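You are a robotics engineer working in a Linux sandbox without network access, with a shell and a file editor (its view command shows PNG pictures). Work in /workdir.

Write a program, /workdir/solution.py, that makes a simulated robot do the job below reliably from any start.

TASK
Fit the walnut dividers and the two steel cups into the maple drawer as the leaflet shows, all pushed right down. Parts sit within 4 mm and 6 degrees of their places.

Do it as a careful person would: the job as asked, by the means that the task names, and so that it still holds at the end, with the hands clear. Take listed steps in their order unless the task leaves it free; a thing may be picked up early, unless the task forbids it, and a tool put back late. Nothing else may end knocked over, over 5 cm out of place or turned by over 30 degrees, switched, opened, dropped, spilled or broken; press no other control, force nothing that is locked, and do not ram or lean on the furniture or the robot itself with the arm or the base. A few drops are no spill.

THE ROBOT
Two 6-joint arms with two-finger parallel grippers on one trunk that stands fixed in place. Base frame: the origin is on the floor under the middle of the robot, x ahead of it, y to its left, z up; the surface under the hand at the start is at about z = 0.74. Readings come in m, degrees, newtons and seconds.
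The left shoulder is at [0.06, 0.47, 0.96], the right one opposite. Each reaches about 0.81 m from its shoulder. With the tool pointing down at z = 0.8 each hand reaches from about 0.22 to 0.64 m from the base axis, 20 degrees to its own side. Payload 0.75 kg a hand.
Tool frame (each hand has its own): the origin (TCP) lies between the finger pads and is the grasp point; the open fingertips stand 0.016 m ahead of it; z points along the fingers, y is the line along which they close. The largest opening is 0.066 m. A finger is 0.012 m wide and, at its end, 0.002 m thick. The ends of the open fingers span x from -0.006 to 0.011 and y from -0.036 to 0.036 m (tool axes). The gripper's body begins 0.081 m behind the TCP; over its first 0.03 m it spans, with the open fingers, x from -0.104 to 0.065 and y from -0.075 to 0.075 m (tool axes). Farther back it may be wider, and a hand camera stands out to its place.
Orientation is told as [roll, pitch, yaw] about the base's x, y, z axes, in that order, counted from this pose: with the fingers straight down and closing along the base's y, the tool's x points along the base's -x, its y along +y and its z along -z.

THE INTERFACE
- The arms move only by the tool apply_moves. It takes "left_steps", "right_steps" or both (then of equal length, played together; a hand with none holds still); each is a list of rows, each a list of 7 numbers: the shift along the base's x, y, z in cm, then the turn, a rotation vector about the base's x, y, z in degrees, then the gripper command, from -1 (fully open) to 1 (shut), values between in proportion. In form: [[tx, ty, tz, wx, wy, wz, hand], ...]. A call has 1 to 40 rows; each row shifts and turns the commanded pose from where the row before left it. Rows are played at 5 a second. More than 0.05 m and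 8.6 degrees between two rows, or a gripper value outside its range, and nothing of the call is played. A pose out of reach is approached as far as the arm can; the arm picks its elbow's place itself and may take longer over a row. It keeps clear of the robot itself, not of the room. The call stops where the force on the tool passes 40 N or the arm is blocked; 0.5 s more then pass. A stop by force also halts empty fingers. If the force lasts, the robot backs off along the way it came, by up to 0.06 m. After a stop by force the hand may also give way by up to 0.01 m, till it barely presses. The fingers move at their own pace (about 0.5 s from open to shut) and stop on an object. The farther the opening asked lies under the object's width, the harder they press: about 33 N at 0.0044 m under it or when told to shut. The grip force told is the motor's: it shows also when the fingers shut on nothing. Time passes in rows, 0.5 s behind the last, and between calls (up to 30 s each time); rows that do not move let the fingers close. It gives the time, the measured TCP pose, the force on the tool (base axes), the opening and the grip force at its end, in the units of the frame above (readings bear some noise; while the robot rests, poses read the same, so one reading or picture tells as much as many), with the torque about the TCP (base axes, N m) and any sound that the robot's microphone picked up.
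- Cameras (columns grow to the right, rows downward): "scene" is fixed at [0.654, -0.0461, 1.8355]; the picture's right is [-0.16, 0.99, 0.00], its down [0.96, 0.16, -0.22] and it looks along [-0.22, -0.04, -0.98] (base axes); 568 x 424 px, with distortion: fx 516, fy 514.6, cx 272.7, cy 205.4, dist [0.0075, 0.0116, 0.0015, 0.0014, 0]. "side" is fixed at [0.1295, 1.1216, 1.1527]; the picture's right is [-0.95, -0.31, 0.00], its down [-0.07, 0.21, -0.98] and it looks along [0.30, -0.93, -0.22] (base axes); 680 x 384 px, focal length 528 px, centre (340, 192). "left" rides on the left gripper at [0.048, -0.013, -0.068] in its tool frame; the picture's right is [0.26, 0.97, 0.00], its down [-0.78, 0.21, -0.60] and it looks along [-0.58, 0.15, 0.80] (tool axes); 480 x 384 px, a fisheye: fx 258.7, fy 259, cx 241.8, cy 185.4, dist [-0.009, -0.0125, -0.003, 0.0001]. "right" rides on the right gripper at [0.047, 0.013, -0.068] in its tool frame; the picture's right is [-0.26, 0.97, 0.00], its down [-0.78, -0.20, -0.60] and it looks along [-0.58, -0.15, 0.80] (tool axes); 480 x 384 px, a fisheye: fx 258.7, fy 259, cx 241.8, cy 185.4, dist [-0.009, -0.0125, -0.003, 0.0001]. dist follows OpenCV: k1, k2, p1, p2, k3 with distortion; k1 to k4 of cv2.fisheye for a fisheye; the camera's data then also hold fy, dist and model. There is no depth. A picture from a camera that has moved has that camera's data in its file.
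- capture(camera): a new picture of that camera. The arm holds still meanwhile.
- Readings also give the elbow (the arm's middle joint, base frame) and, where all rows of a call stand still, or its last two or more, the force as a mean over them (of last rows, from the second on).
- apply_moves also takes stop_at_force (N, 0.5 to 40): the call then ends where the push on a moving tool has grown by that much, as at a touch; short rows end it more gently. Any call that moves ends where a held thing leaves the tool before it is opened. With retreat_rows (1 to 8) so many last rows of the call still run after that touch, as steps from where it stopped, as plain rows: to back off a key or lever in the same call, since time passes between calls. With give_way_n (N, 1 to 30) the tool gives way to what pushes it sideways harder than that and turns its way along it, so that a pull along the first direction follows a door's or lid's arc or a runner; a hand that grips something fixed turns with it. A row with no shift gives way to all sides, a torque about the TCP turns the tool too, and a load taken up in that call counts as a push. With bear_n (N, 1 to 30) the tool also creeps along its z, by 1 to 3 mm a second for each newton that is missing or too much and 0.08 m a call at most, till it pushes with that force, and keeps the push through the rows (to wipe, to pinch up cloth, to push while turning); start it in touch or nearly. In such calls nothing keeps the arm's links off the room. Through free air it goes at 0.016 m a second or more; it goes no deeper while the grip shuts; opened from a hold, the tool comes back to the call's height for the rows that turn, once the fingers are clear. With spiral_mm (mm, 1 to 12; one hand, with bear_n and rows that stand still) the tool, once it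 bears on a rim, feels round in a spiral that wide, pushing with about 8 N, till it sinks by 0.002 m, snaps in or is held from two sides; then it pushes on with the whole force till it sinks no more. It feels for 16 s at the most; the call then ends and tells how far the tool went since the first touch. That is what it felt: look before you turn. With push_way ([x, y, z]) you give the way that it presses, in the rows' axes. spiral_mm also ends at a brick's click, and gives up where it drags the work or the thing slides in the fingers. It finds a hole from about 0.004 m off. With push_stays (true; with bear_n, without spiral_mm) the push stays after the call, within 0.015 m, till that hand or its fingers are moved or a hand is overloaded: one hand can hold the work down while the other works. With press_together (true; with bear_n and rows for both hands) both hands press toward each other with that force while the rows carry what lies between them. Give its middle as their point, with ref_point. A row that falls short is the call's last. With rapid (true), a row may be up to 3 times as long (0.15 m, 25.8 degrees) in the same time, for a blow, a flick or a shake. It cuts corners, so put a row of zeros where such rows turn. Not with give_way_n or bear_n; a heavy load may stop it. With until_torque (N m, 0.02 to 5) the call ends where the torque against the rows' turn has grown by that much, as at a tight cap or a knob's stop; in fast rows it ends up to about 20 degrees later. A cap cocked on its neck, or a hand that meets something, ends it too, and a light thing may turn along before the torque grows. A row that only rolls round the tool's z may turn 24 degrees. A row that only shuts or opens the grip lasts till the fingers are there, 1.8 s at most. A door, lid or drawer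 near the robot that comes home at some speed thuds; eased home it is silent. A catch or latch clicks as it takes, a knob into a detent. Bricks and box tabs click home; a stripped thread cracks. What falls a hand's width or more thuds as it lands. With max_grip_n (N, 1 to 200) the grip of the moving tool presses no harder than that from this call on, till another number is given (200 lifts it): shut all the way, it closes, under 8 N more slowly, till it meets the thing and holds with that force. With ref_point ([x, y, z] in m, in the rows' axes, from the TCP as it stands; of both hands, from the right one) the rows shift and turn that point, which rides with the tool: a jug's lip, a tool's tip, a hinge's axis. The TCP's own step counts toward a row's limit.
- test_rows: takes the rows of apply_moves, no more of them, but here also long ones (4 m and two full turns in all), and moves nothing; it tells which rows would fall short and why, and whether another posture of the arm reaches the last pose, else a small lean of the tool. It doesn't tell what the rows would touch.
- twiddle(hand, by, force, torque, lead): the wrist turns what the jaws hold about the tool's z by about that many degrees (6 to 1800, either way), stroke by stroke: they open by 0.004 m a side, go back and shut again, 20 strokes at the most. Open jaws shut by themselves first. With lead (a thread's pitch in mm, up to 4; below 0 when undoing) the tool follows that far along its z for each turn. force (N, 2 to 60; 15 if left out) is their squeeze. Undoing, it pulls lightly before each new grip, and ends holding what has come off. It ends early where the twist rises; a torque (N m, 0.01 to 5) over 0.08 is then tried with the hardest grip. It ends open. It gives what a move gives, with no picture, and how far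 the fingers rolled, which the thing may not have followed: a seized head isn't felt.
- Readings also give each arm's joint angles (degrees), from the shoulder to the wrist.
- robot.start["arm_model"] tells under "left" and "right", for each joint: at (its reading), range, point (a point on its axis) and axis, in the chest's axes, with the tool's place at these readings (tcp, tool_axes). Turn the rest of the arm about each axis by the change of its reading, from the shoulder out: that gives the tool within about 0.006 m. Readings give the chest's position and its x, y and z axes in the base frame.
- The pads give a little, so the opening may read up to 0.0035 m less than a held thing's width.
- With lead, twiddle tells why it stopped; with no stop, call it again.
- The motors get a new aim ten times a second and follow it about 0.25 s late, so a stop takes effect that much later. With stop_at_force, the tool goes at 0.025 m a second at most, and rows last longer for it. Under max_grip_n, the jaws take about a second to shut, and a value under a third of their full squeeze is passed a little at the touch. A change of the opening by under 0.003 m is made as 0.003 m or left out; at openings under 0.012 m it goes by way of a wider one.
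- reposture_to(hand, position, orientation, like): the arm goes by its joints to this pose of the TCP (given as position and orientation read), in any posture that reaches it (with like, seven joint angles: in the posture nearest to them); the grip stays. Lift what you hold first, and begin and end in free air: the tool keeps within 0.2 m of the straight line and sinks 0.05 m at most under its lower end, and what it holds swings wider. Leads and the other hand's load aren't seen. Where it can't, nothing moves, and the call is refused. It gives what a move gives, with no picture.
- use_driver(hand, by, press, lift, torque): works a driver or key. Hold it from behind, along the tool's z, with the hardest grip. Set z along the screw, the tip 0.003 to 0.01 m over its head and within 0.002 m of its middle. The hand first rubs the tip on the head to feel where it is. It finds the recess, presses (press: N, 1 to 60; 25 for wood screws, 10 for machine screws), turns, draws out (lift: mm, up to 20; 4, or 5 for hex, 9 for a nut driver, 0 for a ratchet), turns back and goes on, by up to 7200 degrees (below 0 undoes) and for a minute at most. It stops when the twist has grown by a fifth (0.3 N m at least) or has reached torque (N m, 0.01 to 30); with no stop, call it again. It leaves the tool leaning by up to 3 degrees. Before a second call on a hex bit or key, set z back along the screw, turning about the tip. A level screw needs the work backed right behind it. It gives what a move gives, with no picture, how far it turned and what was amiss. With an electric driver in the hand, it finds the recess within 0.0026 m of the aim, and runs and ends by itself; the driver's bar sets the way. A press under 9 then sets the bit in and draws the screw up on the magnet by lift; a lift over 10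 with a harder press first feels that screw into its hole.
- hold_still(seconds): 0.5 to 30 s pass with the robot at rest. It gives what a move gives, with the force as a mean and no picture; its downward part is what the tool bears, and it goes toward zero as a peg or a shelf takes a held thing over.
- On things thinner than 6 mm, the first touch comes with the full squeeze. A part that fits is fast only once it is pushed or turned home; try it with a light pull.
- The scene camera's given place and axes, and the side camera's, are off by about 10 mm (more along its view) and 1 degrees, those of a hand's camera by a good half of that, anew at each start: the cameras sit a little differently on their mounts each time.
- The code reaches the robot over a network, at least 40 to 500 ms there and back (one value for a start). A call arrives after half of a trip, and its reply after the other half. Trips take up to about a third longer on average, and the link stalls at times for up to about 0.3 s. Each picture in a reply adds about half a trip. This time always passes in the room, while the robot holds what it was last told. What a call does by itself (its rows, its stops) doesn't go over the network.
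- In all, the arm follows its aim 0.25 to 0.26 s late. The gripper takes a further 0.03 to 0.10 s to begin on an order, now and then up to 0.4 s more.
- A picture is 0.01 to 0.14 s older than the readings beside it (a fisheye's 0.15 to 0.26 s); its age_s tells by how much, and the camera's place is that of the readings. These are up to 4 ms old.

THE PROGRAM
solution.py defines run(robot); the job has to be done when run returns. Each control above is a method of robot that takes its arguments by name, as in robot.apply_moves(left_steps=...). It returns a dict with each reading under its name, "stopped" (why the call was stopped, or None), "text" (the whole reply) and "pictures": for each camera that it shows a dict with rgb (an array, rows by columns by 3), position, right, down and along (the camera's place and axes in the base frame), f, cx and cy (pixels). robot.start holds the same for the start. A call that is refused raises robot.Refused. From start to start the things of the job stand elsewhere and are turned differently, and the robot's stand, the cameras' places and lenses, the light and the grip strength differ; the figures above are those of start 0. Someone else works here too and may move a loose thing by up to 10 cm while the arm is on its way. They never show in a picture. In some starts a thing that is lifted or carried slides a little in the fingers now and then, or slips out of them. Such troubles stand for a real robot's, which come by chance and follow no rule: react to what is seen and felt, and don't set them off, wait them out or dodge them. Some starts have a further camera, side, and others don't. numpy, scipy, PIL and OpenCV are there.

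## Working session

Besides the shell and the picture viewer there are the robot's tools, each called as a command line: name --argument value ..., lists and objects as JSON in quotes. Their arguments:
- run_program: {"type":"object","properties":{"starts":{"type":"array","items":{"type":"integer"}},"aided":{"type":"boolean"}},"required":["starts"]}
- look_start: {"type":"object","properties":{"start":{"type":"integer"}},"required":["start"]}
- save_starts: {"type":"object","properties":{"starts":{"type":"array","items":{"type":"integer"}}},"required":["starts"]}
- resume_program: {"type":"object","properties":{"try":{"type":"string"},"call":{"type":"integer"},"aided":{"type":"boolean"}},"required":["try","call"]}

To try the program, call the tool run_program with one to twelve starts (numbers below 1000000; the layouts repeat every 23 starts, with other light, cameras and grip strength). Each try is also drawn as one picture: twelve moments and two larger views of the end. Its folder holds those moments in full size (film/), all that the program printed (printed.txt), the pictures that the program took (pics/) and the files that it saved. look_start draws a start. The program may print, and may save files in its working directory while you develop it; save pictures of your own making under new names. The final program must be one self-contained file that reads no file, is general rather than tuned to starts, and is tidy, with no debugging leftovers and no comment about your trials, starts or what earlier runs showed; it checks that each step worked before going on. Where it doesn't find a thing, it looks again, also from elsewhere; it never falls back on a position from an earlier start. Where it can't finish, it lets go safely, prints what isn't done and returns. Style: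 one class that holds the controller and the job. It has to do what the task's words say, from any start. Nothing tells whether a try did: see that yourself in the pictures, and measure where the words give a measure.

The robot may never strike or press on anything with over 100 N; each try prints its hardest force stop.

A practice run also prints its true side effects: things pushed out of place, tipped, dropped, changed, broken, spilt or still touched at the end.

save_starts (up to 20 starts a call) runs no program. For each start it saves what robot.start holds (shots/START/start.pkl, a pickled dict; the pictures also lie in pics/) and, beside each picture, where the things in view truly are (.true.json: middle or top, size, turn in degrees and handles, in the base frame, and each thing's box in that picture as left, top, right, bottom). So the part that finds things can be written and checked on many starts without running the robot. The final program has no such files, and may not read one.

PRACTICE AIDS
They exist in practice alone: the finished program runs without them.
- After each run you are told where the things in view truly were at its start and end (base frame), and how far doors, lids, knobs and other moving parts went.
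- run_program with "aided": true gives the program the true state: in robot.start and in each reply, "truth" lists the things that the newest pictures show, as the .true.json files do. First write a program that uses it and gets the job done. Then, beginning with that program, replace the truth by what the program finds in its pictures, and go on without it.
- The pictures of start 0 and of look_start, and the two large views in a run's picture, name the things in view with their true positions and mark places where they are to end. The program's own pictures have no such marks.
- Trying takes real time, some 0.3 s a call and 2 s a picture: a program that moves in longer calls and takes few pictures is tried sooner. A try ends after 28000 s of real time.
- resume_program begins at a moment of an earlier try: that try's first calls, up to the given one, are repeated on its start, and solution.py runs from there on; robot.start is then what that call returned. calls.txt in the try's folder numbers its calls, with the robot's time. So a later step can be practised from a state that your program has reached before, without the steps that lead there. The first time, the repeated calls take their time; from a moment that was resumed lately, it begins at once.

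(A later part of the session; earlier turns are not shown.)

```bash
cd /workdir; ls runs/003_start8 runs/003_start8/pics; head -c 3000 runs/003_start8/printed.txt; cat runs/003_start8/calls.txt | head -50
```

```text
runs/003_start8:
calls.txt
film
film.png
pics
printed.txt
solution.py

runs/003_start8/pics:
000_left.json
000_left.png
000_right.json
000_right.png
000_scene.json
000_scene.png
000_side.json
000_side.png
003_right.json
003_right.png
006_right.json
006_right.png
008_right.json
008_right.png
010_right.json
010_right.png
012_right.json
012_right.png
015_right.json
015_right.png
017_right.json
017_right.png
019_right.json
019_right.png
022_right.json
022_right.png
024_right.json
024_right.png
026_right.json
026_right.png
029_right.json
029_right.png
031_right.json
031_right.png
034_right.json
034_right.png
036_right.json
036_right.png
039_left.json
039_left.png
041_left.json
041_left.png
[{'name': 'maple drawer', 'centre': [0.459, 0.001, 0.79], 'size': [0.364, 0.274, 0.1], 'yaw': -88.0, 'tilt': 0, 'foot_top_z': [0.74, 0.84]}, {'name': 'long divider', 'centre': [0.424, -0.248, 0.771], 'size': [0.308, 0.012, 0.05], 'yaw': -6.0, 'tilt': 0, 'foot_top_z': [0.746, 0.796]}, {'name': 'notched cross divider', 'centre': [0.412, -0.353, 0.771], 'size': [0.228, 0.007, 0.05], 'yaw': -6.0, 'tilt': 0, 'foot_top_z': [0.746, 0.796]}, {'name': 'medium divider', 'centre': [0.441, 0.241, 0.771], 'size': [0.092, 0.007, 0.05], 'yaw': 8.0, 'tilt': 0, 'foot_top_z': [0.746, 0.796]}, {'name': 'short divider', 'centre': [0.317, 0.225, 0.771], 'size': [0.061, 0.007, 0.05], 'yaw': 8.0, 'tilt': 0, 'foot_top_z': [0.746, 0.796]}, {'name': 'square steel cup', 'centre': [0.563, 0.313, 0.776], 'size': [0.054, 0.054, 0.072], 'yaw': -48.0, 'tilt': 0, 'foot_top_z': [0.74, 0.812]}, {'name': 'long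 divider', 'centre': [0.418, -0.3, 0.771], 'size': [0.308, 0.012, 0.05], 'yaw': -6.0, 'tilt': 0, 'foot_top_z': [0.746, 0.796]}, {'name': 'notched cross divider', 'centre': [0.406, -0.406, 0.771], 'size': [0.228, 0.007, 0.05], 'yaw': -6.0, 'tilt': 0, 'foot_top_z': [0.746, 0.796]}, {'name': 'medium divider', 'centre': [0.434, 0.296, 0.771], 'size': [0.092, 0.007, 0.05], 'yaw': 8.0, 'tilt': 0, 'foot_top_z': [0.746, 0.796]}, {'name': 'short divider', 'centre': [0.31, 0.279, 0.771], 'size': [0.061, 0.007, 0.05], 'yaw': 8.0, 'tilt': 0, 'foot_top_z': [0.746, 0.796]}, {'name': 'square steel cup', 'centre': [0.474, 0.381, 0.776], 'size': [0.054, 0.054, 0.072], 'yaw': 67.0, 'tilt': 0, 'foot_top_z': [0.74, 0.812]}, {'name': 'short divider rest', 'centre': [0.383, 0.261, 0.749], 'size': [0.091, 0.22, 0.019], 'yaw': -82.0, 'tilt': 0, 'foot_top_z': [0.74, 0.759]}, {'name': 'long divider rest', 'centre': [0.415, -0.327, 0.749], 'size': [0.2, 0.21, 0.019], 'yaw': -96.0, 'tilt': 0, 'foot_top_z': [0.74, 0.759]}, {'name': 'drawer leaflet', 'centre': [0.714, -0.02, 0.873], 'size': [0.42, 0.193, 0.265], 'yaw': -90.0, 'tilt': 0, 'foot_top_z': [0.74, 1.005]}]
go left [0.35 0.35 1.05] [0, 0, 0] -> [0.3516, 0.3486, 1.0504] [-0.2, 0.6, 0.2] [2.8, -0.9, 1.7] None 1.6 []
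time: 1.6
left_position: [0.3516, 0.3486, 1.0504]
left_orientation: [-0.2, 0.6, 0.2]
left_wrist_force: [2.8, -0.9, 1.7]
left_moment: [0.02, 0.07, 0.04]
left_finger_gap: 0.066
left_gripper_force: 0.0
left_joint angles: [22.3, -7.9, 0.0, 100.8, 0.4, 87.6, 22.4]
left_elbow: [0.077, 0.463, 1.2648]
right_position: [0.336, -0.1063, 1.0082]
right_orientation: [-0.7, 0.3, 0.3]
right_wrist_force: [0.2, -1.2, 1.0]
right_moment: [0.07, -0.01, 0.01]
right_finger_gap: 0.066
right_gripper_force: 0.1
right_joint angles: [52.9, 20.2, 0.0, 72.3, -0.2, 88.3, 52.6]
right_elbow: [0.156, -0.343, 1.2208]
left joints allow a turn about the tool's z of: [190.0, -150.0]
chest position: [-0.0001, 0.0, 0.9599]
chest axes: [[1.0, 0.0, 0.0], [0.0, 1.0, 0.0], [0.0, 0.0, 1.0]]
go right [ 0.66 -0.22  0.99] [0, -25, 0] -> [0.6513, -0.2208, 0.9859] [0.4, -23.6, -0.2] [-11 1.6 s apply_moves
2 4.2 s apply_moves
3 4.5 s capture
4 6.1 s apply_moves
5 6.3 s capture
6 8.0 s apply_moves
7 8.2 s capture
8 9.6 s apply_moves
9 9.8 s capture
10 11.1 s apply_moves
11 11.4 s capture
12 12.5 s apply_moves
13 12.7 s capture
14 13.8 s apply_moves
15 14.1 s capture
16 15.2 s apply_moves
17 15.4 s capture
18 17.3 s apply_moves
19 17.6 s capture
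20 18.7 s apply_moves
21 18.9 s capture
22 20.6 s apply_moves
23 20.9 s capture
24 25.0 s apply_moves
25 25.2 s capture
26 27.3 s apply_moves
27 27.6 s capture
28 30.9 s apply_moves
29 31.1 s capture
30 34.4 s apply_moves
31 34.7 s capture
32 36.8 s apply_moves
33 37.0 s capture
34 40.3 s apply_moves
35 40.5 s capture
```

View /workdir/runs/003_start8/film.png

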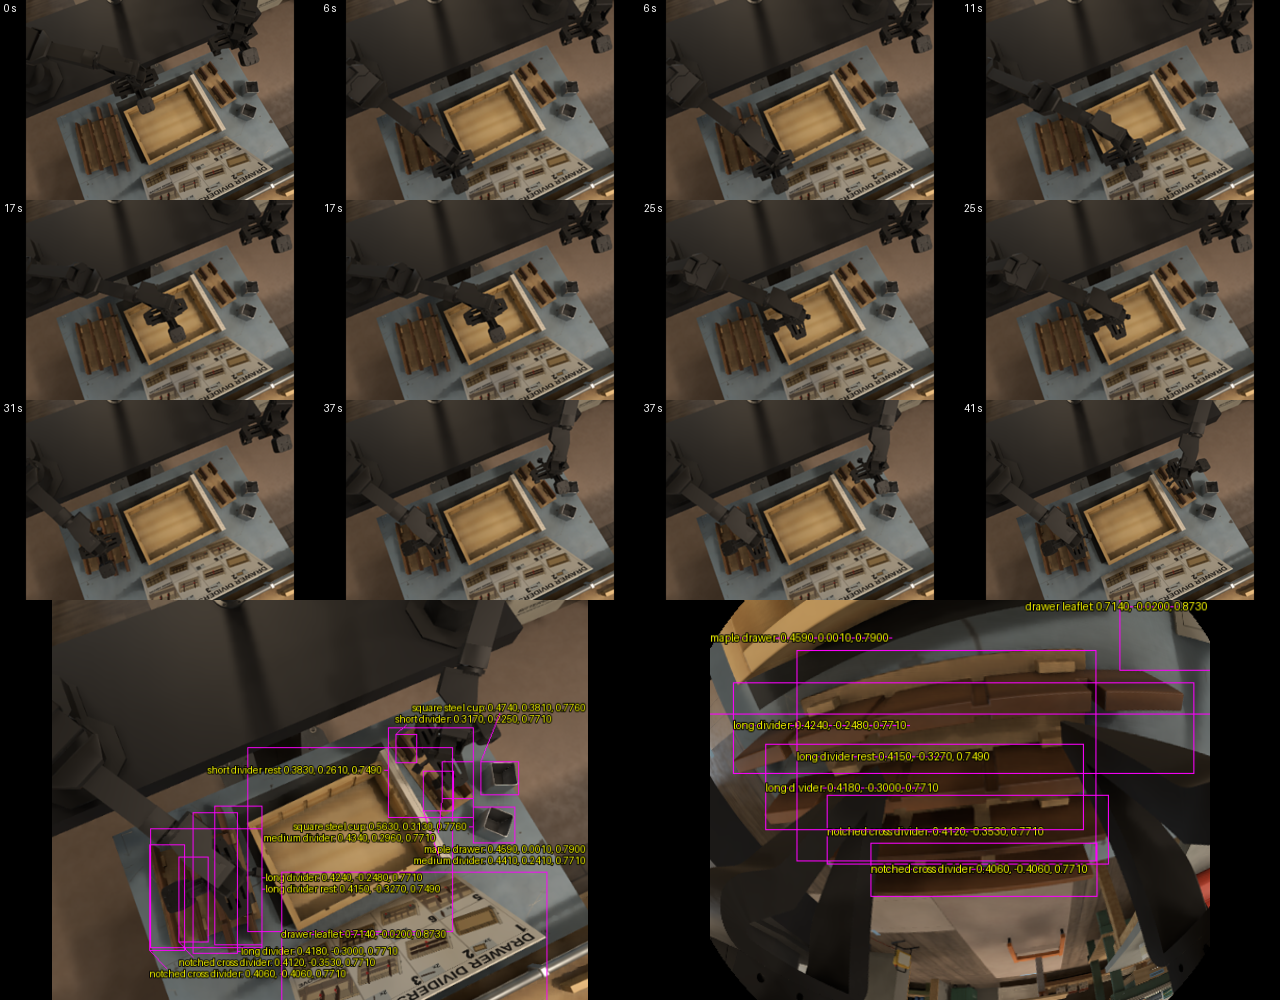

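```bash
cd /workdir; cat > mont.py <<'E'
import sys, cv2, numpy as np
# usage: mont.py out cols scale rot files...
out,cols,sc,rot=sys.argv[1],int(sys.argv[2]),float(sys.argv[3]),int(sys.argv[4])
ims=[]
for f in sys.argv[5:]:
    i=cv2.imread(f)
    if rot: i=i[::-1,::-1].copy()
    i=cv2.resize(i,None,fx=sc,fy=sc,interpolation=cv2.INTER_CUBIC if sc>1 else cv2.INTER_AREA)
    i=(255*(i/255.)**0.75).astype(np.uint8)
    cv2.putText(i,f.split('/')[-1][:-4],(4,14),0,0.5,(0,255,255),1)
    ims.append(i)
H=max(i.shape[0] for i in ims);W=max(i.shape[1] for i in ims)
ims=[cv2.copyMakeBorder(i,0,H-i.shape[0],0,W-i.shape[1],0) for i in ims]
while len(ims)%cols: ims.append(np.zeros_like(ims[0]))
cv2.imwrite(out,np.vstack([np.hstack(ims[k:k+cols]) for k in range(0,len(ims),cols)]))
E
P=runs/003_start8/pics; python3 mont.py tmp/m.png 2 1.6 1 $P/003_right.png $P/006_right.png $P/008_right.png $P/012_right.png;  python3 mont.py tmp/m2.png 2 1.6 1 $P/022_right.png $P/026_right.png $P/029_right.png $P/031_right.png
```

```text
(no output)
```

View /workdir/tmp/m.png

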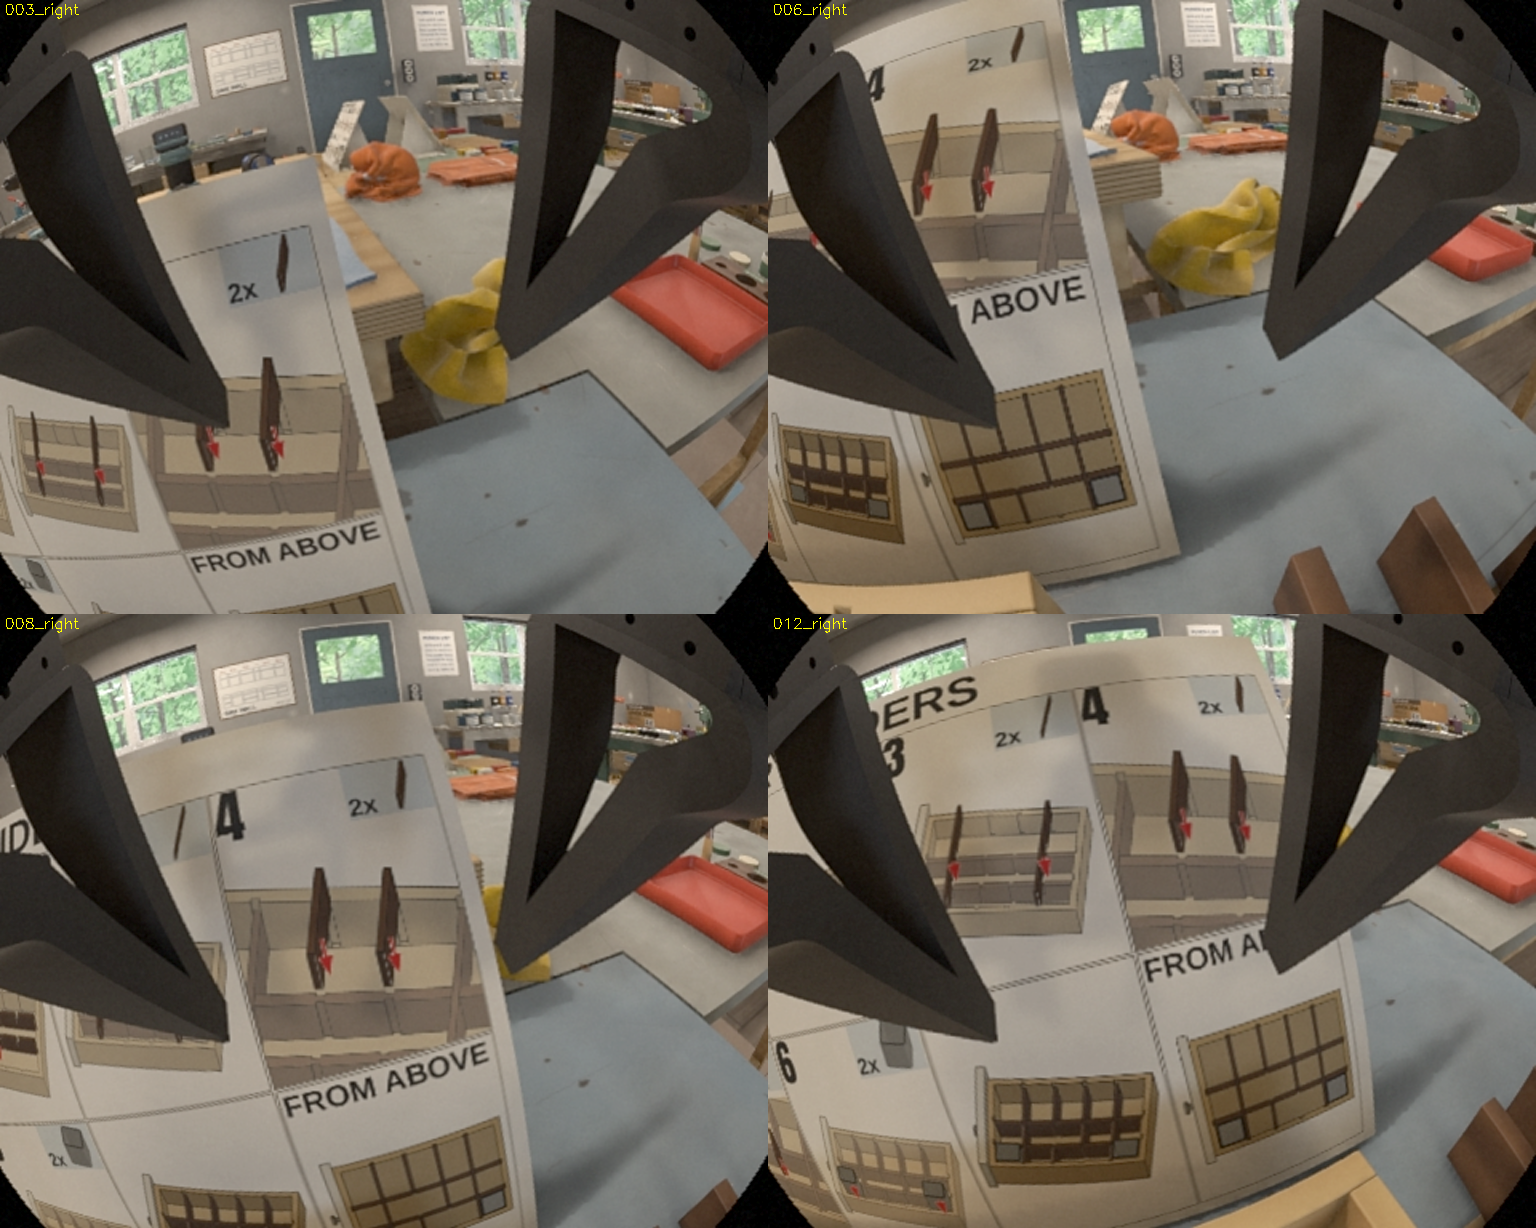

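View /workdir/tmp/m2.png

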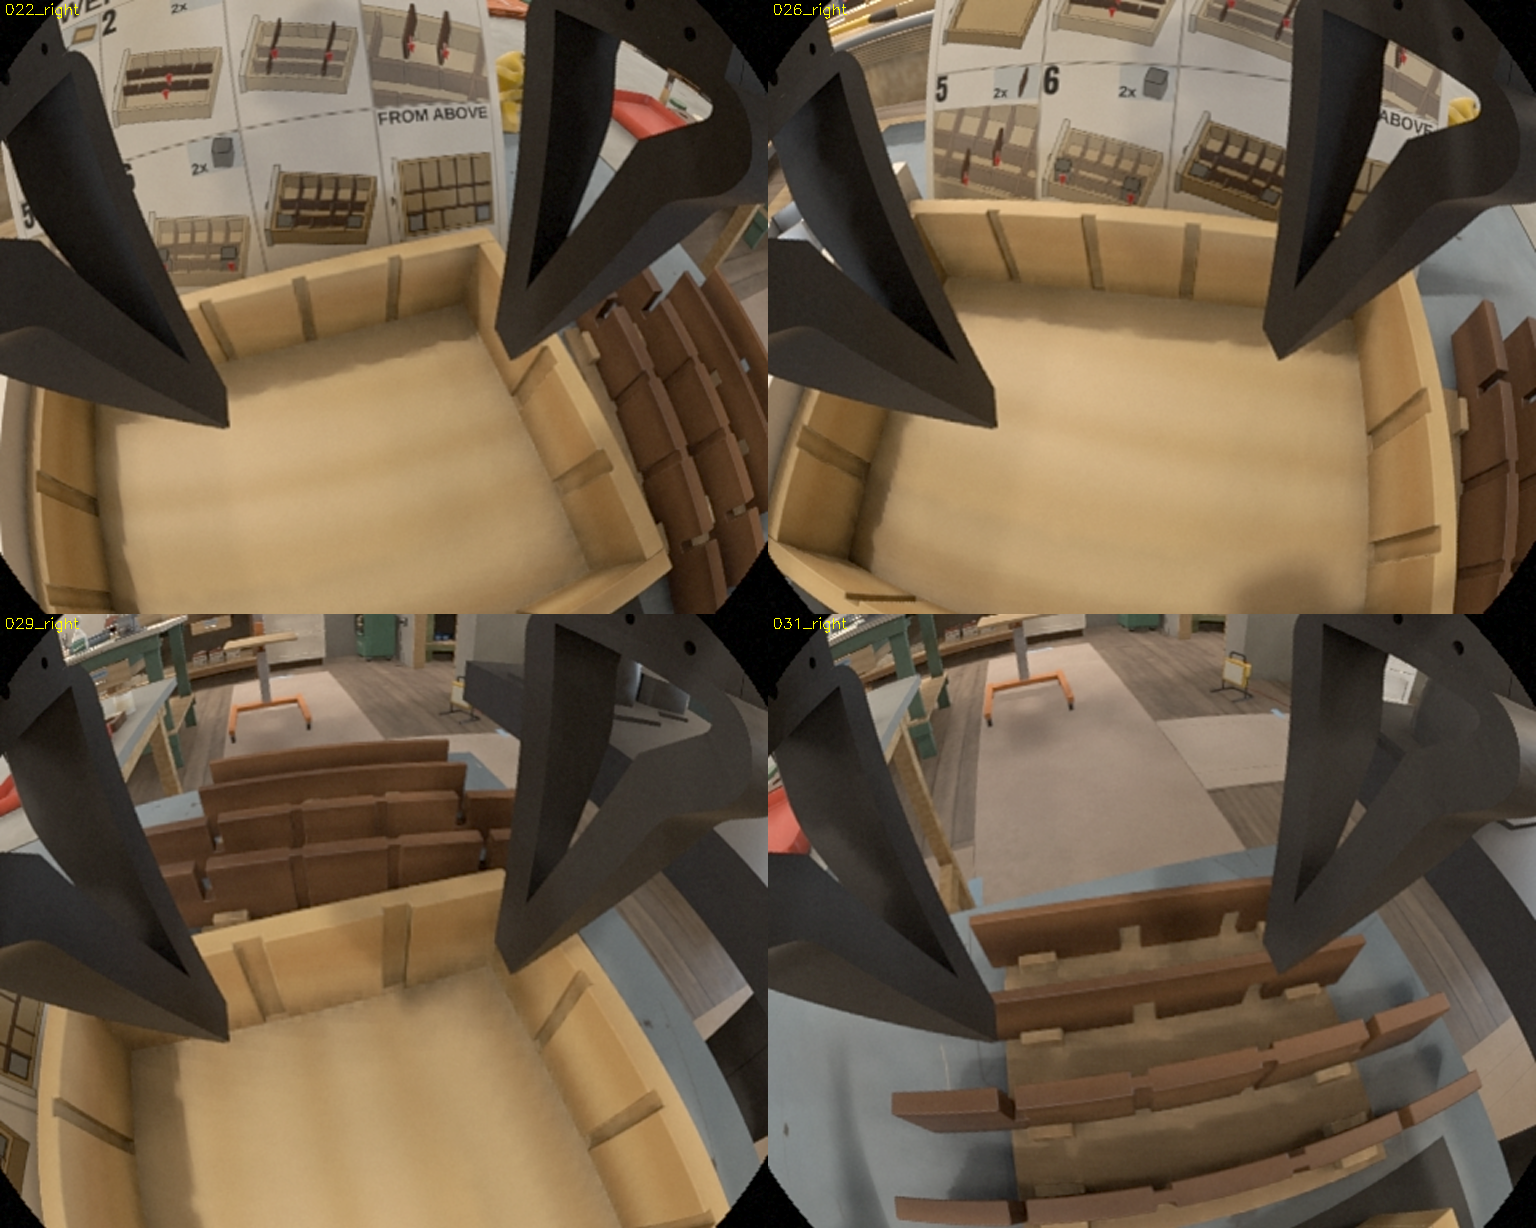

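```bash
cd /workdir; cat > lib0.py <<'E'
import numpy as np, pickle
from scipy.spatial.transform import Rotation as Rot
R0=np.diag([-1.,1,-1])
def rpy2R(o): return Rot.from_euler('xyz',o,degrees=True).as_matrix()@R0
class C:
    def __init__(s,robot):
        s.r=robot; s.last=robot.start; s.log=[]
        s.cmd={h:(np.array(robot.start[h+'_position']),rpy2R(robot.start[h+'_orientation'])) for h in('left','right')}
        s.g={'left':-1,'right':-1}
    def pose(s,h): return np.array(s.last[h+'_position']),rpy2R(s.last[h+'_orientation'])
    def rows(s,h,p,R,g=None,step=0.04,astep=8):
        p0,Ra=s.cmd[h]
        d=np.array(p)-p0; w=Rot.from_matrix(R@Ra.T).as_rotvec(degrees=True)
        n=int(max(1,np.ceil(np.linalg.norm(d)/step),np.ceil(np.linalg.norm(w)/astep)))
        if g is not None: s.g[h]=g
        s.cmd[h]=(np.array(p,float),R)
        return [[*(d/n*100),*(w/n),s.g[h]] for _ in range(n)]
    def go(s,h,p,rpy,g=None,step=0.04,pad=0,**k):
        rows=s.rows(h,p,rpy2R(rpy),g,step)+[[0]*6+[s.g[h]]]*pad
        s.last=s.r.apply_moves(**{h+'_steps':[[float(x) for x in r] for r in rows]},**k)
        p1,R1=s.pose(h)
        print('go',h,np.round(p,4),rpy,'err',np.round((p1-p)*1000,1),np.round(Rot.from_matrix(R1@rpy2R(rpy).T).as_rotvec(degrees=True),1),s.last[h+'_wrist_force'],s.last['stopped'],s.last['time'],s.last[h+'_joint angles'],s.last[h+'_finger_gap'])
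        s.log.append(('go',h,s.cmd[h],{k:v for k,v in s.last.items() if k!='pictures'}))
        return s.last
    def cap(s,c):
        r=s.r.capture(camera=c)
        s.log.append(('cap',c,r['pictures'][c],{k:v for k,v in s.last.items() if k!='pictures'},r.get('truth')))
    def save(s): pickle.dump(s.log,open('log.pkl','wb'))
E
cat lib0.py > solution.py; cat >> solution.py <<'E'
def run(robot):
    c=C(robot)
    c.go('left',[0.35,0.35,1.05],[0,0,0])
    c.go('right',[0.4,-0.1,0.92],[0,0,0],pad=2)
    for k in range(2): c.go('right',[0.4,-0.1,0.92],[0,0,0])
    for k in list(range(1,9))+list(range(6,-7,-2)): c.go('right',[0.4,-0.1+k*0.001,0.92],[0,0,0])
    for k in list(range(2,11,2))+list(range(8,-9,-2)): c.go('right',[0.4,-0.1,0.92+k*0.001],[0,0,0])
    R='right'
    def v(h,p,o,g=None):
        c.go(h,p,o,g,pad=2); c.cap(h)
    v(R,[0.4,-0.1,0.92],[0,0,0],1)
    v(R,[0.4,-0.1,0.86],[0,0,0],0)
    v(R,[0.44,-0.1,0.86],[0,15,0],1)
    v(R,[0.42,-0.12,0.86],[0,30,-90],1)
    v(R,[0.42,-0.08,0.9],[0,15,-90],1)
    v(R,[0.36,-0.08,0.9],[0,20,-150],1)
    v(R,[0.36,-0.08,0.86],[0,35,-170],1)
    v(R,[0.42,-0.08,1.0],[0,25,-120],1)
    v(R,[0.42,-0.25,0.9],[0,30,-90],1)
    v(R,[0.42,-0.26,0.845],[0,30,-90],-1)
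    v(R,[0.47,-0.27,0.845],[0,15,-90],-1)
    v(R,[0.36,-0.33,0.845],[0,0,-90],-1)
    v(R,[0.42,-0.37,0.845],[0,0,-90],-1)
    v(R,[0.42,-0.33,0.92],[0,20,0],-1)
    v(R,[0.42,-0.33,0.86],[0,10,70],-1)
    v(R,[0.42,-0.40,0.86],[0,0,90],-1)
    v(R,[0.35,-0.30,1.0],[0,0,0],-1)
    L='left'
    v(L,[0.4,0.1,0.92],[0,0,0],1)
    v(L,[0.42,0.07,0.88],[0,10,80],-1)
    v(L,[0.40,0.22,0.86],[0,15,90],-1)
    v(L,[0.38,0.28,0.86],[0,0,-90],-1)
    v(L,[0.48,0.33,0.88],[0,20,0],-1)
    v(L,[0.48,0.16,0.92],[0,0,-90],-1)
    v(L,[0.56,0.13,0.90],[0,-35,-30],-1)
    v(L,[0.56,0.07,0.88],[0,-40,-30],1)
    c.save()
E
```

```text
(no output)
```

run_program --starts '[8]'

```text
start 8: the program ran to its end; ended at 104 s after 83 calls; force stops 0; side effects: none; picture: runs/004_start8/film.png
truly, at the start (base frame, m): maple drawer middle [0.459, 0.001, 0.79], turned -88.0 degrees; long divider middle [0.424, -0.248, 0.771], turned -6.0 degrees; notched cross divider middle [0.412, -0.353, 0.771], turned -6.0 degrees; medium divider middle [0.441, 0.241, 0.771], turned 8.0 degrees; short divider middle [0.317, 0.225, 0.771], turned 8.0 degrees; square steel cup middle [0.563, 0.313, 0.776], turned -48.0 degrees; long divider middle [0.418, -0.3, 0.771], turned -6.0 degrees; notched cross divider middle [0.406, -0.406, 0.771], turned -6.0 degrees; medium divider middle [0.434, 0.296, 0.771], turned 8.0 degrees; short divider middle [0.31, 0.279, 0.771], turned 8.0 degrees; square steel cup middle [0.474, 0.381, 0.776], turned 67.0 degrees; short divider rest middle [0.383, 0.261, 0.749], turned -82.0 degrees; long divider rest middle [0.415, -0.327, 0.749], turned -96.0 degrees; drawer leaflet middle [0.714, -0.02, 0.873], turned -90.0 degrees
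truly, at the end (base frame, m): maple drawer middle [0.459, 0.001, 0.79], turned -88.0 degrees; long divider middle [0.424, -0.248, 0.771], turned -6.0 degrees; notched cross divider middle [0.412, -0.353, 0.771], turned -6.0 degrees; medium divider middle [0.441, 0.241, 0.771], turned 8.0 degrees; short divider middle [0.317, 0.225, 0.771], turned 8.0 degrees; square steel cup middle [0.563, 0.313, 0.776], turned -48.0 degrees; long divider middle [0.418, -0.3, 0.771], turned -6.0 degrees; notched cross divider middle [0.406, -0.406, 0.771], turned -6.0 degrees; medium divider middle [0.434, 0.296, 0.771], turned 8.0 degrees; short divider middle [0.31, 0.279, 0.771], turned 8.0 degrees; square steel cup middle [0.474, 0.381, 0.776], turned 67.0 degrees; drawer leaflet middle [0.714, -0.02, 0.873], turned -90.0 degrees; short divider rest middle [0.383, 0.261, 0.749], turned -82.0 degrees; long divider rest middle [0.415, -0.327, 0.749], turned -96.0 degrees; glue gun plug middle [0.92, 0.04, 0.93], turned 90.0 degrees; drawer side strip middle [0.885, 0.3, 0.899], turned 87.0 degrees
 83.4, 13.3, 80.8, 70.0] 0.0
go right [ 0.42  -0.26   0.845] [0, 30, -90] err [21.9 -3.6 37.5] [-15.6  -3.3  41.7] [0.5, 0.1, 1.6] None 55.4 [22.5, 26.0, 0.0, 89.3, 13.7, 72.4, 66.1] 0.066
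go right [ 0.47  -0.27   0.845] [0, 15, -90] err [20.1 -4.8 34. ] [-15.4   7.9  40.8] [-3.4, -1.1, 0.9] None 57.3 [24.4, 37.5, 0.0, 69.5, 0.0, 85.9, 74.9] 0.066
go right [ 0.36  -0.33   0.845] [0, 0, -90] err [20.2 -3.3 29.1] [-15.5  19.3  37.8] [1.9, 0.9, -1.0] None 59.6 [29.6, 21.5, 0.0, 101.0, -11.5, 79.3, 85.4] 0.066
go right [ 0.42  -0.37   0.845] [0, 0, -90] err [18.2 -2.5 35.4] [-15.2  18.3  37.6] [-2.8, -0.7, 0.4] None 61.5 [21.5, 26.0, 0.0, 91.8, -14.0, 81.4, 77.7] 0.066
go right [ 0.42 -0.33  0.92] [0, 20, 0] err [20.5 -5.8 24.6] [ -4.  -13.1  41.3] [0.6, 0.4, -2.3] None 65.5 [24.5, 15.9, 0.0, 92.1, -10.6, 79.0, -12.9] 0.066
go right [ 0.42 -0.33  0.86] [0, 10, 70] err [20.9 -4.2 29.9] [ 10.8 -13.8  40.1] [3.1, 1.4, -0.3] None 68.8 [19.3, 9.0, 0.0, 113.9, 0.8, 43.6, -90.5] 0.066
go right [ 0.42 -0.4   0.86] [0, 0, 90] err [20.3 -3.2 33.3] [ 15.5 -16.5  37.8] [2.1, 0.7, 0.4] None 71.0 [-0.1, 7.6, 0.0, 117.2, 27.0, 47.7, -145.4] 0.066
go right [ 0.35 -0.3   1.  ] [0, 0, 0] err [21.4 -6.2 34.9] [-17.7 -14.7  38. ] [-0.7, -0.8, -1.0] None 74.9 [39.6, -7.0, 0.0, 105.7, -22.1, 74.7, 5.7] 0.066
go left [0.4  0.1  0.92] [0, 0, 0] err [-5.4  2.1 -2.9] [-0.1  0.   0. ] [-3.1, 3.4, -0.7] None 78.1 [47.7, 30.9, 0.0, 72.5, 0.1, 76.5, 47.6] 0.0
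go left [0.42 0.07 0.88] [0, 10, 80] err [-1.9  1.5  1.4] [ 1.1 -0.3 -0.4] [0.0, -0.7, 0.5] None 81.8 [45.4, 37.3, 0.0, 68.8, 7.8, 68.8, 122.4] 0.066
go left [0.4  0.22 0.86] [0, 15, 90] err [-2.9  3.7 -4.7] [1.8 1.  0.2] [3.1, -1.5, -1.1] None 84.2 [30.5, 18.6, 0.0, 107.3, 15.7, 49.2, 110.9] 0.066
go left [0.38 0.28 0.86] [0, 0, -90] err [-2.7  1.5 -2.6] [0.1 2.2 0.3] [3.1, -1.5, -0.7] None 90.3 [30.2, 14.8, 0.0, 111.5, 1.2, 55.7, -60.2] 0.066
go left [0.48 0.33 0.88] [0, 20, 0] err [-4.3  2.6  2.4] [-0.4  0.2 -0.1] [-4.4, 0.8, -1.0] None 94.3 [15.7, 35.1, 0.0, 74.7, 5.7, 89.6, 14.5] 0.066
go left [0.48 0.16 0.92] [0, 0, -90] err [-4.6  3.7 -1.2] [0.2 1.9 0. ] [-3.3, 2.7, -0.4] None 98.2 [36.0, 36.2, 0.0, 63.0, 0.9, 82.4, -54.1] 0.066
go left [0.56 0.13 0.9 ] [0, -35, -30] err [-2.9  2.5 -8.4] [ 0.1  1.2 -0.6] [2.4, -1.3, 0.3] None 101.6 [34.8, 33.5, 0.0, 80.1, -3.6, 32.7, 6.7] 0.066
go left [0.56 0.07 0.88] [0, -40, -30] err [-8.9  3.3 -4.6] [ 0.4  0.8 -0.8] [-2.2, 2.8, 0.4] None 103.5 [40.9, 38.9, 0.0, 75.9, -13.7, 27.3, 20.1] 0.0
```

```bash
cd /workdir; cut -c1-150 runs/004_start8/printed.txt | head -44; ls runs/004_start8 runs/004_start8/pics | tr '\n' ' '
```

```text
go left [0.35 0.35 1.05] [0, 0, 0] err [ 1.8 -1.9  0.6] [-0.2  0.6  0.1] [2.8, -0.8, 1.7] None 1.5 [22.4, -7.8, 0.0, 100.6, 0.4, 87.6, 22.5] 0.066
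go right [ 0.4  -0.1   0.92] [0, 0, 0] err [-3.7 -4.2  2.3] [-0.   0.2  0.1] [-1.4, -2.6, 0.0] None 3.2 [47.3, 30.8, 0.0, 71.8, 0.2, 77.6, 47.2] 0.066
go right [ 0.4  -0.1   0.92] [0, 0, 0] err [-3.6 -4.1  2.3] [-0.   0.2  0.1] [-1.5, -1.7, 0.7] None 4.2 [47.3, 30.8, 0.0, 71.8, 0.2, 77.6, 47.2] 0.066
go right [ 0.4  -0.1   0.92] [0, 0, 0] err [-3.5 -4.   2.3] [-0.   0.1  0.1] [-2.6, -2.4, 0.2] None 5.2 [47.3, 30.8, 0.0, 71.7, 0.2, 77.6, 47.2] 0.066
go right [ 0.4   -0.099  0.92 ] [0, 0, 0] err [-2.8 -4.6  2.3] [0.1 0.1 0.1] [-1.2, -1.7, 0.3] None 6.2 [47.4, 30.9, 0.0, 71.6, 0.2, 77.6, 47.2] 0.066
go right [ 0.4   -0.098  0.92 ] [0, 0, 0] err [-1.5 -3.7  2.1] [0.2 0.  0.1] [-1.7, -2.7, -1.1] None 7.1 [47.4, 31.3, 0.0, 71.0, 0.2, 77.6, 47.2] 0.06
go right [ 0.4   -0.097  0.92 ] [0, 0, 0] err [-1.1 -3.3  1.2] [0.2 0.  0.2] [-2.3, -3.0, -0.7] None 8.1 [47.4, 31.6, 0.0, 70.7, 0.2, 77.6, 47.2] 0.06
go right [ 0.4   -0.096  0.92 ] [0, 0, 0] err [-1.7 -2.9  1.6] [0.2 0.  0.2] [-2.4, -3.1, -1.2] None 9.0 [47.6, 31.7, 0.0, 70.3, 0.2, 77.9, 47.3] 0.06
go right [ 0.4   -0.095  0.92 ] [0, 0, 0] err [-1.3 -2.8  1.5] [0.2 0.  0.2] [-1.7, -2.3, -0.6] None 10.0 [47.6, 32.0, 0.0, 69.9, 0.2, 78.0, 47.4] 0.0
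go right [ 0.4   -0.094  0.92 ] [0, 0, 0] err [-1.7 -2.3  1. ] [0.2 0.  0.2] [-2.5, -2.0, 0.0] None 10.9 [47.8, 32.1, 0.0, 69.7, 0.2, 78.1, 47.5] 0.06
go right [ 0.4   -0.093  0.92 ] [0, 0, 0] err [-1.1 -2.3  1.7] [0.2 0.  0.1] [-1.8, -3.8, -0.1] None 11.9 [47.8, 32.4, 0.0, 69.2, 0.2, 78.3, 47.6] 0.0
go right [ 0.4   -0.092  0.92 ] [0, 0, 0] err [-1.5 -1.9  1.4] [0.2 0.  0.1] [-1.7, -3.1, -0.2] None 12.9 [48.0, 32.5, 0.0, 69.0, 0.2, 78.4, 47.7] 0.0
go right [ 0.4   -0.094  0.92 ] [0, 0, 0] err [-1.5  0.1  1.4] [0.2 0.  0.1] [-0.5, 0.7, 0.3] None 13.8 [48.0, 32.5, 0.0, 69.0, 0.2, 78.4, 47.8] 0.066
go right [ 0.4   -0.096  0.92 ] [0, 0, 0] err [-2.1  0.8 -1.1] [-0.   0.2  0.2] [1.9, 0.9, 1.4] None 14.8 [47.9, 32.5, 0.0, 69.4, 0.2, 78.1, 47.7] 0.0
go right [ 0.4   -0.098  0.92 ] [0, 0, 0] err [-1.5 -0.3 -3.8] [-0.3  0.4  0.2] [2.4, 2.6, 0.3] None 15.8 [47.7, 32.5, 0.0, 70.0, 0.2, 77.9, 47.4] 0.0
go right [ 0.4  -0.1   0.92] [0, 0, 0] err [-1.6  0.6 -4.8] [-0.3  0.5  0.2] [2.1, 2.8, 0.3] None 16.8 [47.6, 32.5, 0.0, 70.2, 0.2, 77.9, 47.3] 0.066
go right [ 0.4   -0.102  0.92 ] [0, 0, 0] err [-1.5  0.4 -7.2] [-0.6  0.7  0.2] [3.1, 2.0, -0.8] None 17.8 [47.4, 32.5, 0.0, 70.7, 0.2, 77.7, 47.1] 0.
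go right [ 0.4   -0.104  0.92 ] [0, 0, 0] err [-1.3  0.  -9.8] [-0.7  0.9  0.1] [3.4, 2.9, 0.0] None 18.7 [47.2, 32.4, 0.0, 71.3, 0.2, 77.4, 47.0] 0.0
go right [ 0.4   -0.106  0.92 ] [0, 0, 0] err [-1.7 -0.7 -9.9] [-0.8  0.9  0.1] [2.6, 3.5, -0.1] None 19.7 [47.0, 32.0, 0.0, 72.1, 0.2, 77.1, 46.8] 0.
go right [ 0.4   -0.1    0.922] [0, 0, 0] err [-1.7 -3.2 -7.3] [-0.5  0.6  0.2] [-0.3, -0.5, -1.3] None 20.6 [47.3, 32.0, 0.0, 71.2, 0.2, 77.6, 47.0] 
go right [ 0.4   -0.1    0.924] [0, 0, 0] err [-1.8 -2.9 -7.1] [-0.5  0.6  0.1] [-1.3, -0.4, -0.6] None 21.6 [47.3, 32.0, 0.0, 70.8, 0.2, 78.0, 47.1] 
go right [ 0.4   -0.1    0.926] [0, 0, 0] err [-1.8 -2.7 -7.9] [-0.5  0.7  0.2] [-1.3, -0.6, -2.1] None 22.6 [47.3, 32.0, 0.0, 70.5, 0.2, 78.4, 47.1] 
go right [ 0.4   -0.1    0.928] [0, 0, 0] err [-2.2 -3.1 -9.2] [-0.7  0.8  0.2] [0.4, -0.4, -0.9] None 23.6 [47.3, 32.0, 0.0, 70.4, 0.2, 78.7, 47.1] 0
go right [ 0.4  -0.1   0.93] [0, 0, 0] err [-2.  -3.  -9.1] [-0.7  0.8  0.2] [-0.4, -0.9, -1.5] None 24.5 [47.3, 32.0, 0.0, 70.1, 0.2, 79.0, 47.1] 0.0
go right [ 0.4   -0.1    0.928] [0, 0, 0] err [-1.9 -2.9 -6.8] [-0.6  0.8  0.2] [0.7, 1.6, -0.2] None 25.5 [47.3, 31.9, 0.0, 70.1, 0.2, 79.0, 47.1] 0.
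go right [ 0.4   -0.1    0.926] [0, 0, 0] err [-1.3 -2.2 -5. ] [-0.5  0.6  0.2] [1.8, 0.9, 1.1] None 26.5 [47.3, 31.9, 0.0, 70.1, 0.2, 78.8, 47.1] 0.0
go right [ 0.4   -0.1    0.924] [0, 0, 0] err [-0.9 -1.8 -3. ] [-0.3  0.5  0.2] [-0.1, 0.5, -0.4] None 27.4 [47.3, 31.9, 0.0, 70.1, 0.2, 78.6, 47.1] 0
go right [ 0.4   -0.1    0.922] [0, 0, 0] err [-0.7 -1.3 -2.2] [-0.2  0.3  0.2] [2.3, 2.9, 0.1] None 28.4 [47.3, 31.9, 0.0, 70.4, 0.2, 78.1, 47.1] 0.0
go right [ 0.4  -0.1   0.92] [0, 0, 0] err [ 0.  -0.9 -0.5] [-0.   0.2  0.2] [0.5, 1.2, 0.4] None 29.4 [47.3, 31.9, 0.0, 70.4, 0.2, 77.8, 47.1] 0.066
go right [ 0.4   -0.1    0.918] [0, 0, 0] err [ 0.  -0.6  0.9] [0.1 0.1 0.2] [0.6, 1.6, 0.8] None 30.3 [47.3, 31.9, 0.0, 70.6, 0.2, 77.6, 47.1] 0.066
go right [ 0.4   -0.1    0.916] [0, 0, 0] err [-0.4 -1.2  0. ] [0.1 0.1 0.2] [1.2, 0.8, 0.9] None 31.3 [47.3, 31.9, 0.0, 71.1, 0.2, 77.1, 47.1] 0.066
go right [ 0.4   -0.1    0.914] [0, 0, 0] err [-0.4 -1.2  0.8] [0.1 0.  0.2] [0.9, 1.0, 0.6] None 32.2 [47.3, 31.9, 0.0, 71.3, 0.2, 76.7, 47.1] 0.066
go right [ 0.4   -0.1    0.912] [0, 0, 0] err [-0.7 -0.8  2. ] [ 0.2 -0.1  0.2] [1.3, 1.3, 0.6] None 33.2 [47.3, 31.9, 0.0, 71.5, 0.2, 76.4, 47.1] 0.0
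go right [ 0.4  -0.1   0.92] [0, 0, 0] err [-1.8 -2.5 -5.5] [-0.3  0.4  0.2] [-1.2, -1.0, -1.3] None 34.6 [47.3, 31.9, 0.0, 71.4, 0.2, 77.2, 47.1] 0.0
go right [ 0.4  -0.1   0.86] [0, 0, 0] err [ 0.1 -1.2  5.8] [ 0.5 -0.3  0.1] [-0.7, -0.8, 0.5] None 36.5 [47.3, 34.7, 0.0, 76.3, 0.1, 68.5, 47.1] 0.03
go right [ 0.44 -0.1   0.86] [0, 15, 0] err [-1.  -3.1  0.8] [ 0.1 -0.1 -0.4] [-3.6, -3.3, 0.2] None 38.5 [40.4, 50.6, 0.0, 49.2, 9.8, 91.5, 40.1] 0.0
go right [ 0.42 -0.12  0.86] [0, 30, -90] err [-2.8 -4.  -8.6] [-2.3  0.5 -0. ] [3.5, 2.8, -0.6] None 42.6 [35.2, 27.6, 0.0, 96.9, 33.6, 44.2, 103.1] 
go right [ 0.42 -0.08  0.9 ] [0, 15, -90] err [-3.9 -1.8  2. ] [-1.2 -0.2  0.2] [-2.5, -2.3, -0.7] None 44.5 [43.8, 31.2, 0.0, 76.2, 11.1, 63.3, 129.3
go right [ 0.36 -0.08  0.9 ] [0, 20, -150] err [23.3 -4.  -8.9] [-4.   2.9 24.6] [1.9, 1.7, -0.3] None 46.9 [49.9, 24.4, 0.0, 90.2, 0.3, 50.2, 175.0] 
go right [ 0.36 -0.08  0.86] [0, 35, -170] err [23.5 -4.3 30.4] [-11.5  16.2  43.9] [2.1, 1.8, -0.5] None 48.2 [49.9, 24.2, 0.0, 90.8, 0.3, 49.3, 175.
go right [ 0.42 -0.08  1.  ] [0, 25, -120] err [21.4 -3.7 30.4] [-14.    8.8  41.1] [-3.4, -2.0, -1.1] None 50.7 [41.0, 47.6, 0.0, 21.4, 12.7, 110.7, 
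go right [ 0.42 -0.25  0.9 ] [0, 30, -90] err [20.7 -3.9 25. ] [-15.7  -1.6  41.2] [4.3, 1.4, 0.0] None 53.4 [23.6, 24.3, 0.0, 83.4, 13.3, 80.8, 70.0]
go right [ 0.42  -0.26   0.845] [0, 30, -90] err [21.9 -3.6 37.5] [-15.6  -3.3  41.7] [0.5, 0.1, 1.6] None 55.4 [22.5, 26.0, 0.0, 89.3, 13.7, 72.4, 66
go right [ 0.47  -0.27   0.845] [0, 15, -90] err [20.1 -4.8 34. ] [-15.4   7.9  40.8] [-3.4, -1.1, 0.9] None 57.3 [24.4, 37.5, 0.0, 69.5, 0.0, 85.9, 7
runs/004_start8: calls.txt film film.png log.pkl pics printed.txt solution.py  runs/004_start8/pics: 000_left.json 000_left.png 000_right.json 000_right.png 000_scene.json 000_scene.png 000_side.json 000_side.png 041_right.json 041_right.png 043_right.json 043_right.png 045_right.json 045_right.png 048_right.json 048_right.png 050_right.json 050_right.png 052_right.json 052_right.png 055_right.json 055_right.png 057_right.json 057_right.png 060_right.json 060_right.png 062_right.json 062_right.png 064_right.json 064_right.png 067_right.json 067_right.png 069_right.json 069_right.png 072_right.json 072_right.png 074_right.json 074_right.png 077_right.json 077_right.png 079_right.json 079_right.png 082_left.json 082_left.png 084_left.json 084_left.png 087_left.json 087_left.png 090_left.json 090_left.png 092_left.json 092_left.png 095_left.json 095_left.png 097_left.json 097_left.png 100_left.json 100_left.png 
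```

```bash
cd /workdir; P=runs/004_start8/pics; python3 mont.py tmp/m.png 3 1.2 1 $P/0{41,43,45,48,50,52,55,57,60}_right.png;  python3 mont.py tmp/m2.png 3 1.2 1 $P/0{62,64,67,69,72,74,77}_right.png $P/0{82,84}_left.png; python3 mont.py tmp/m3.png 3 1.2 1 $P/{087,090,092,095,097,100}_left.png
```

```text
(no output)
```

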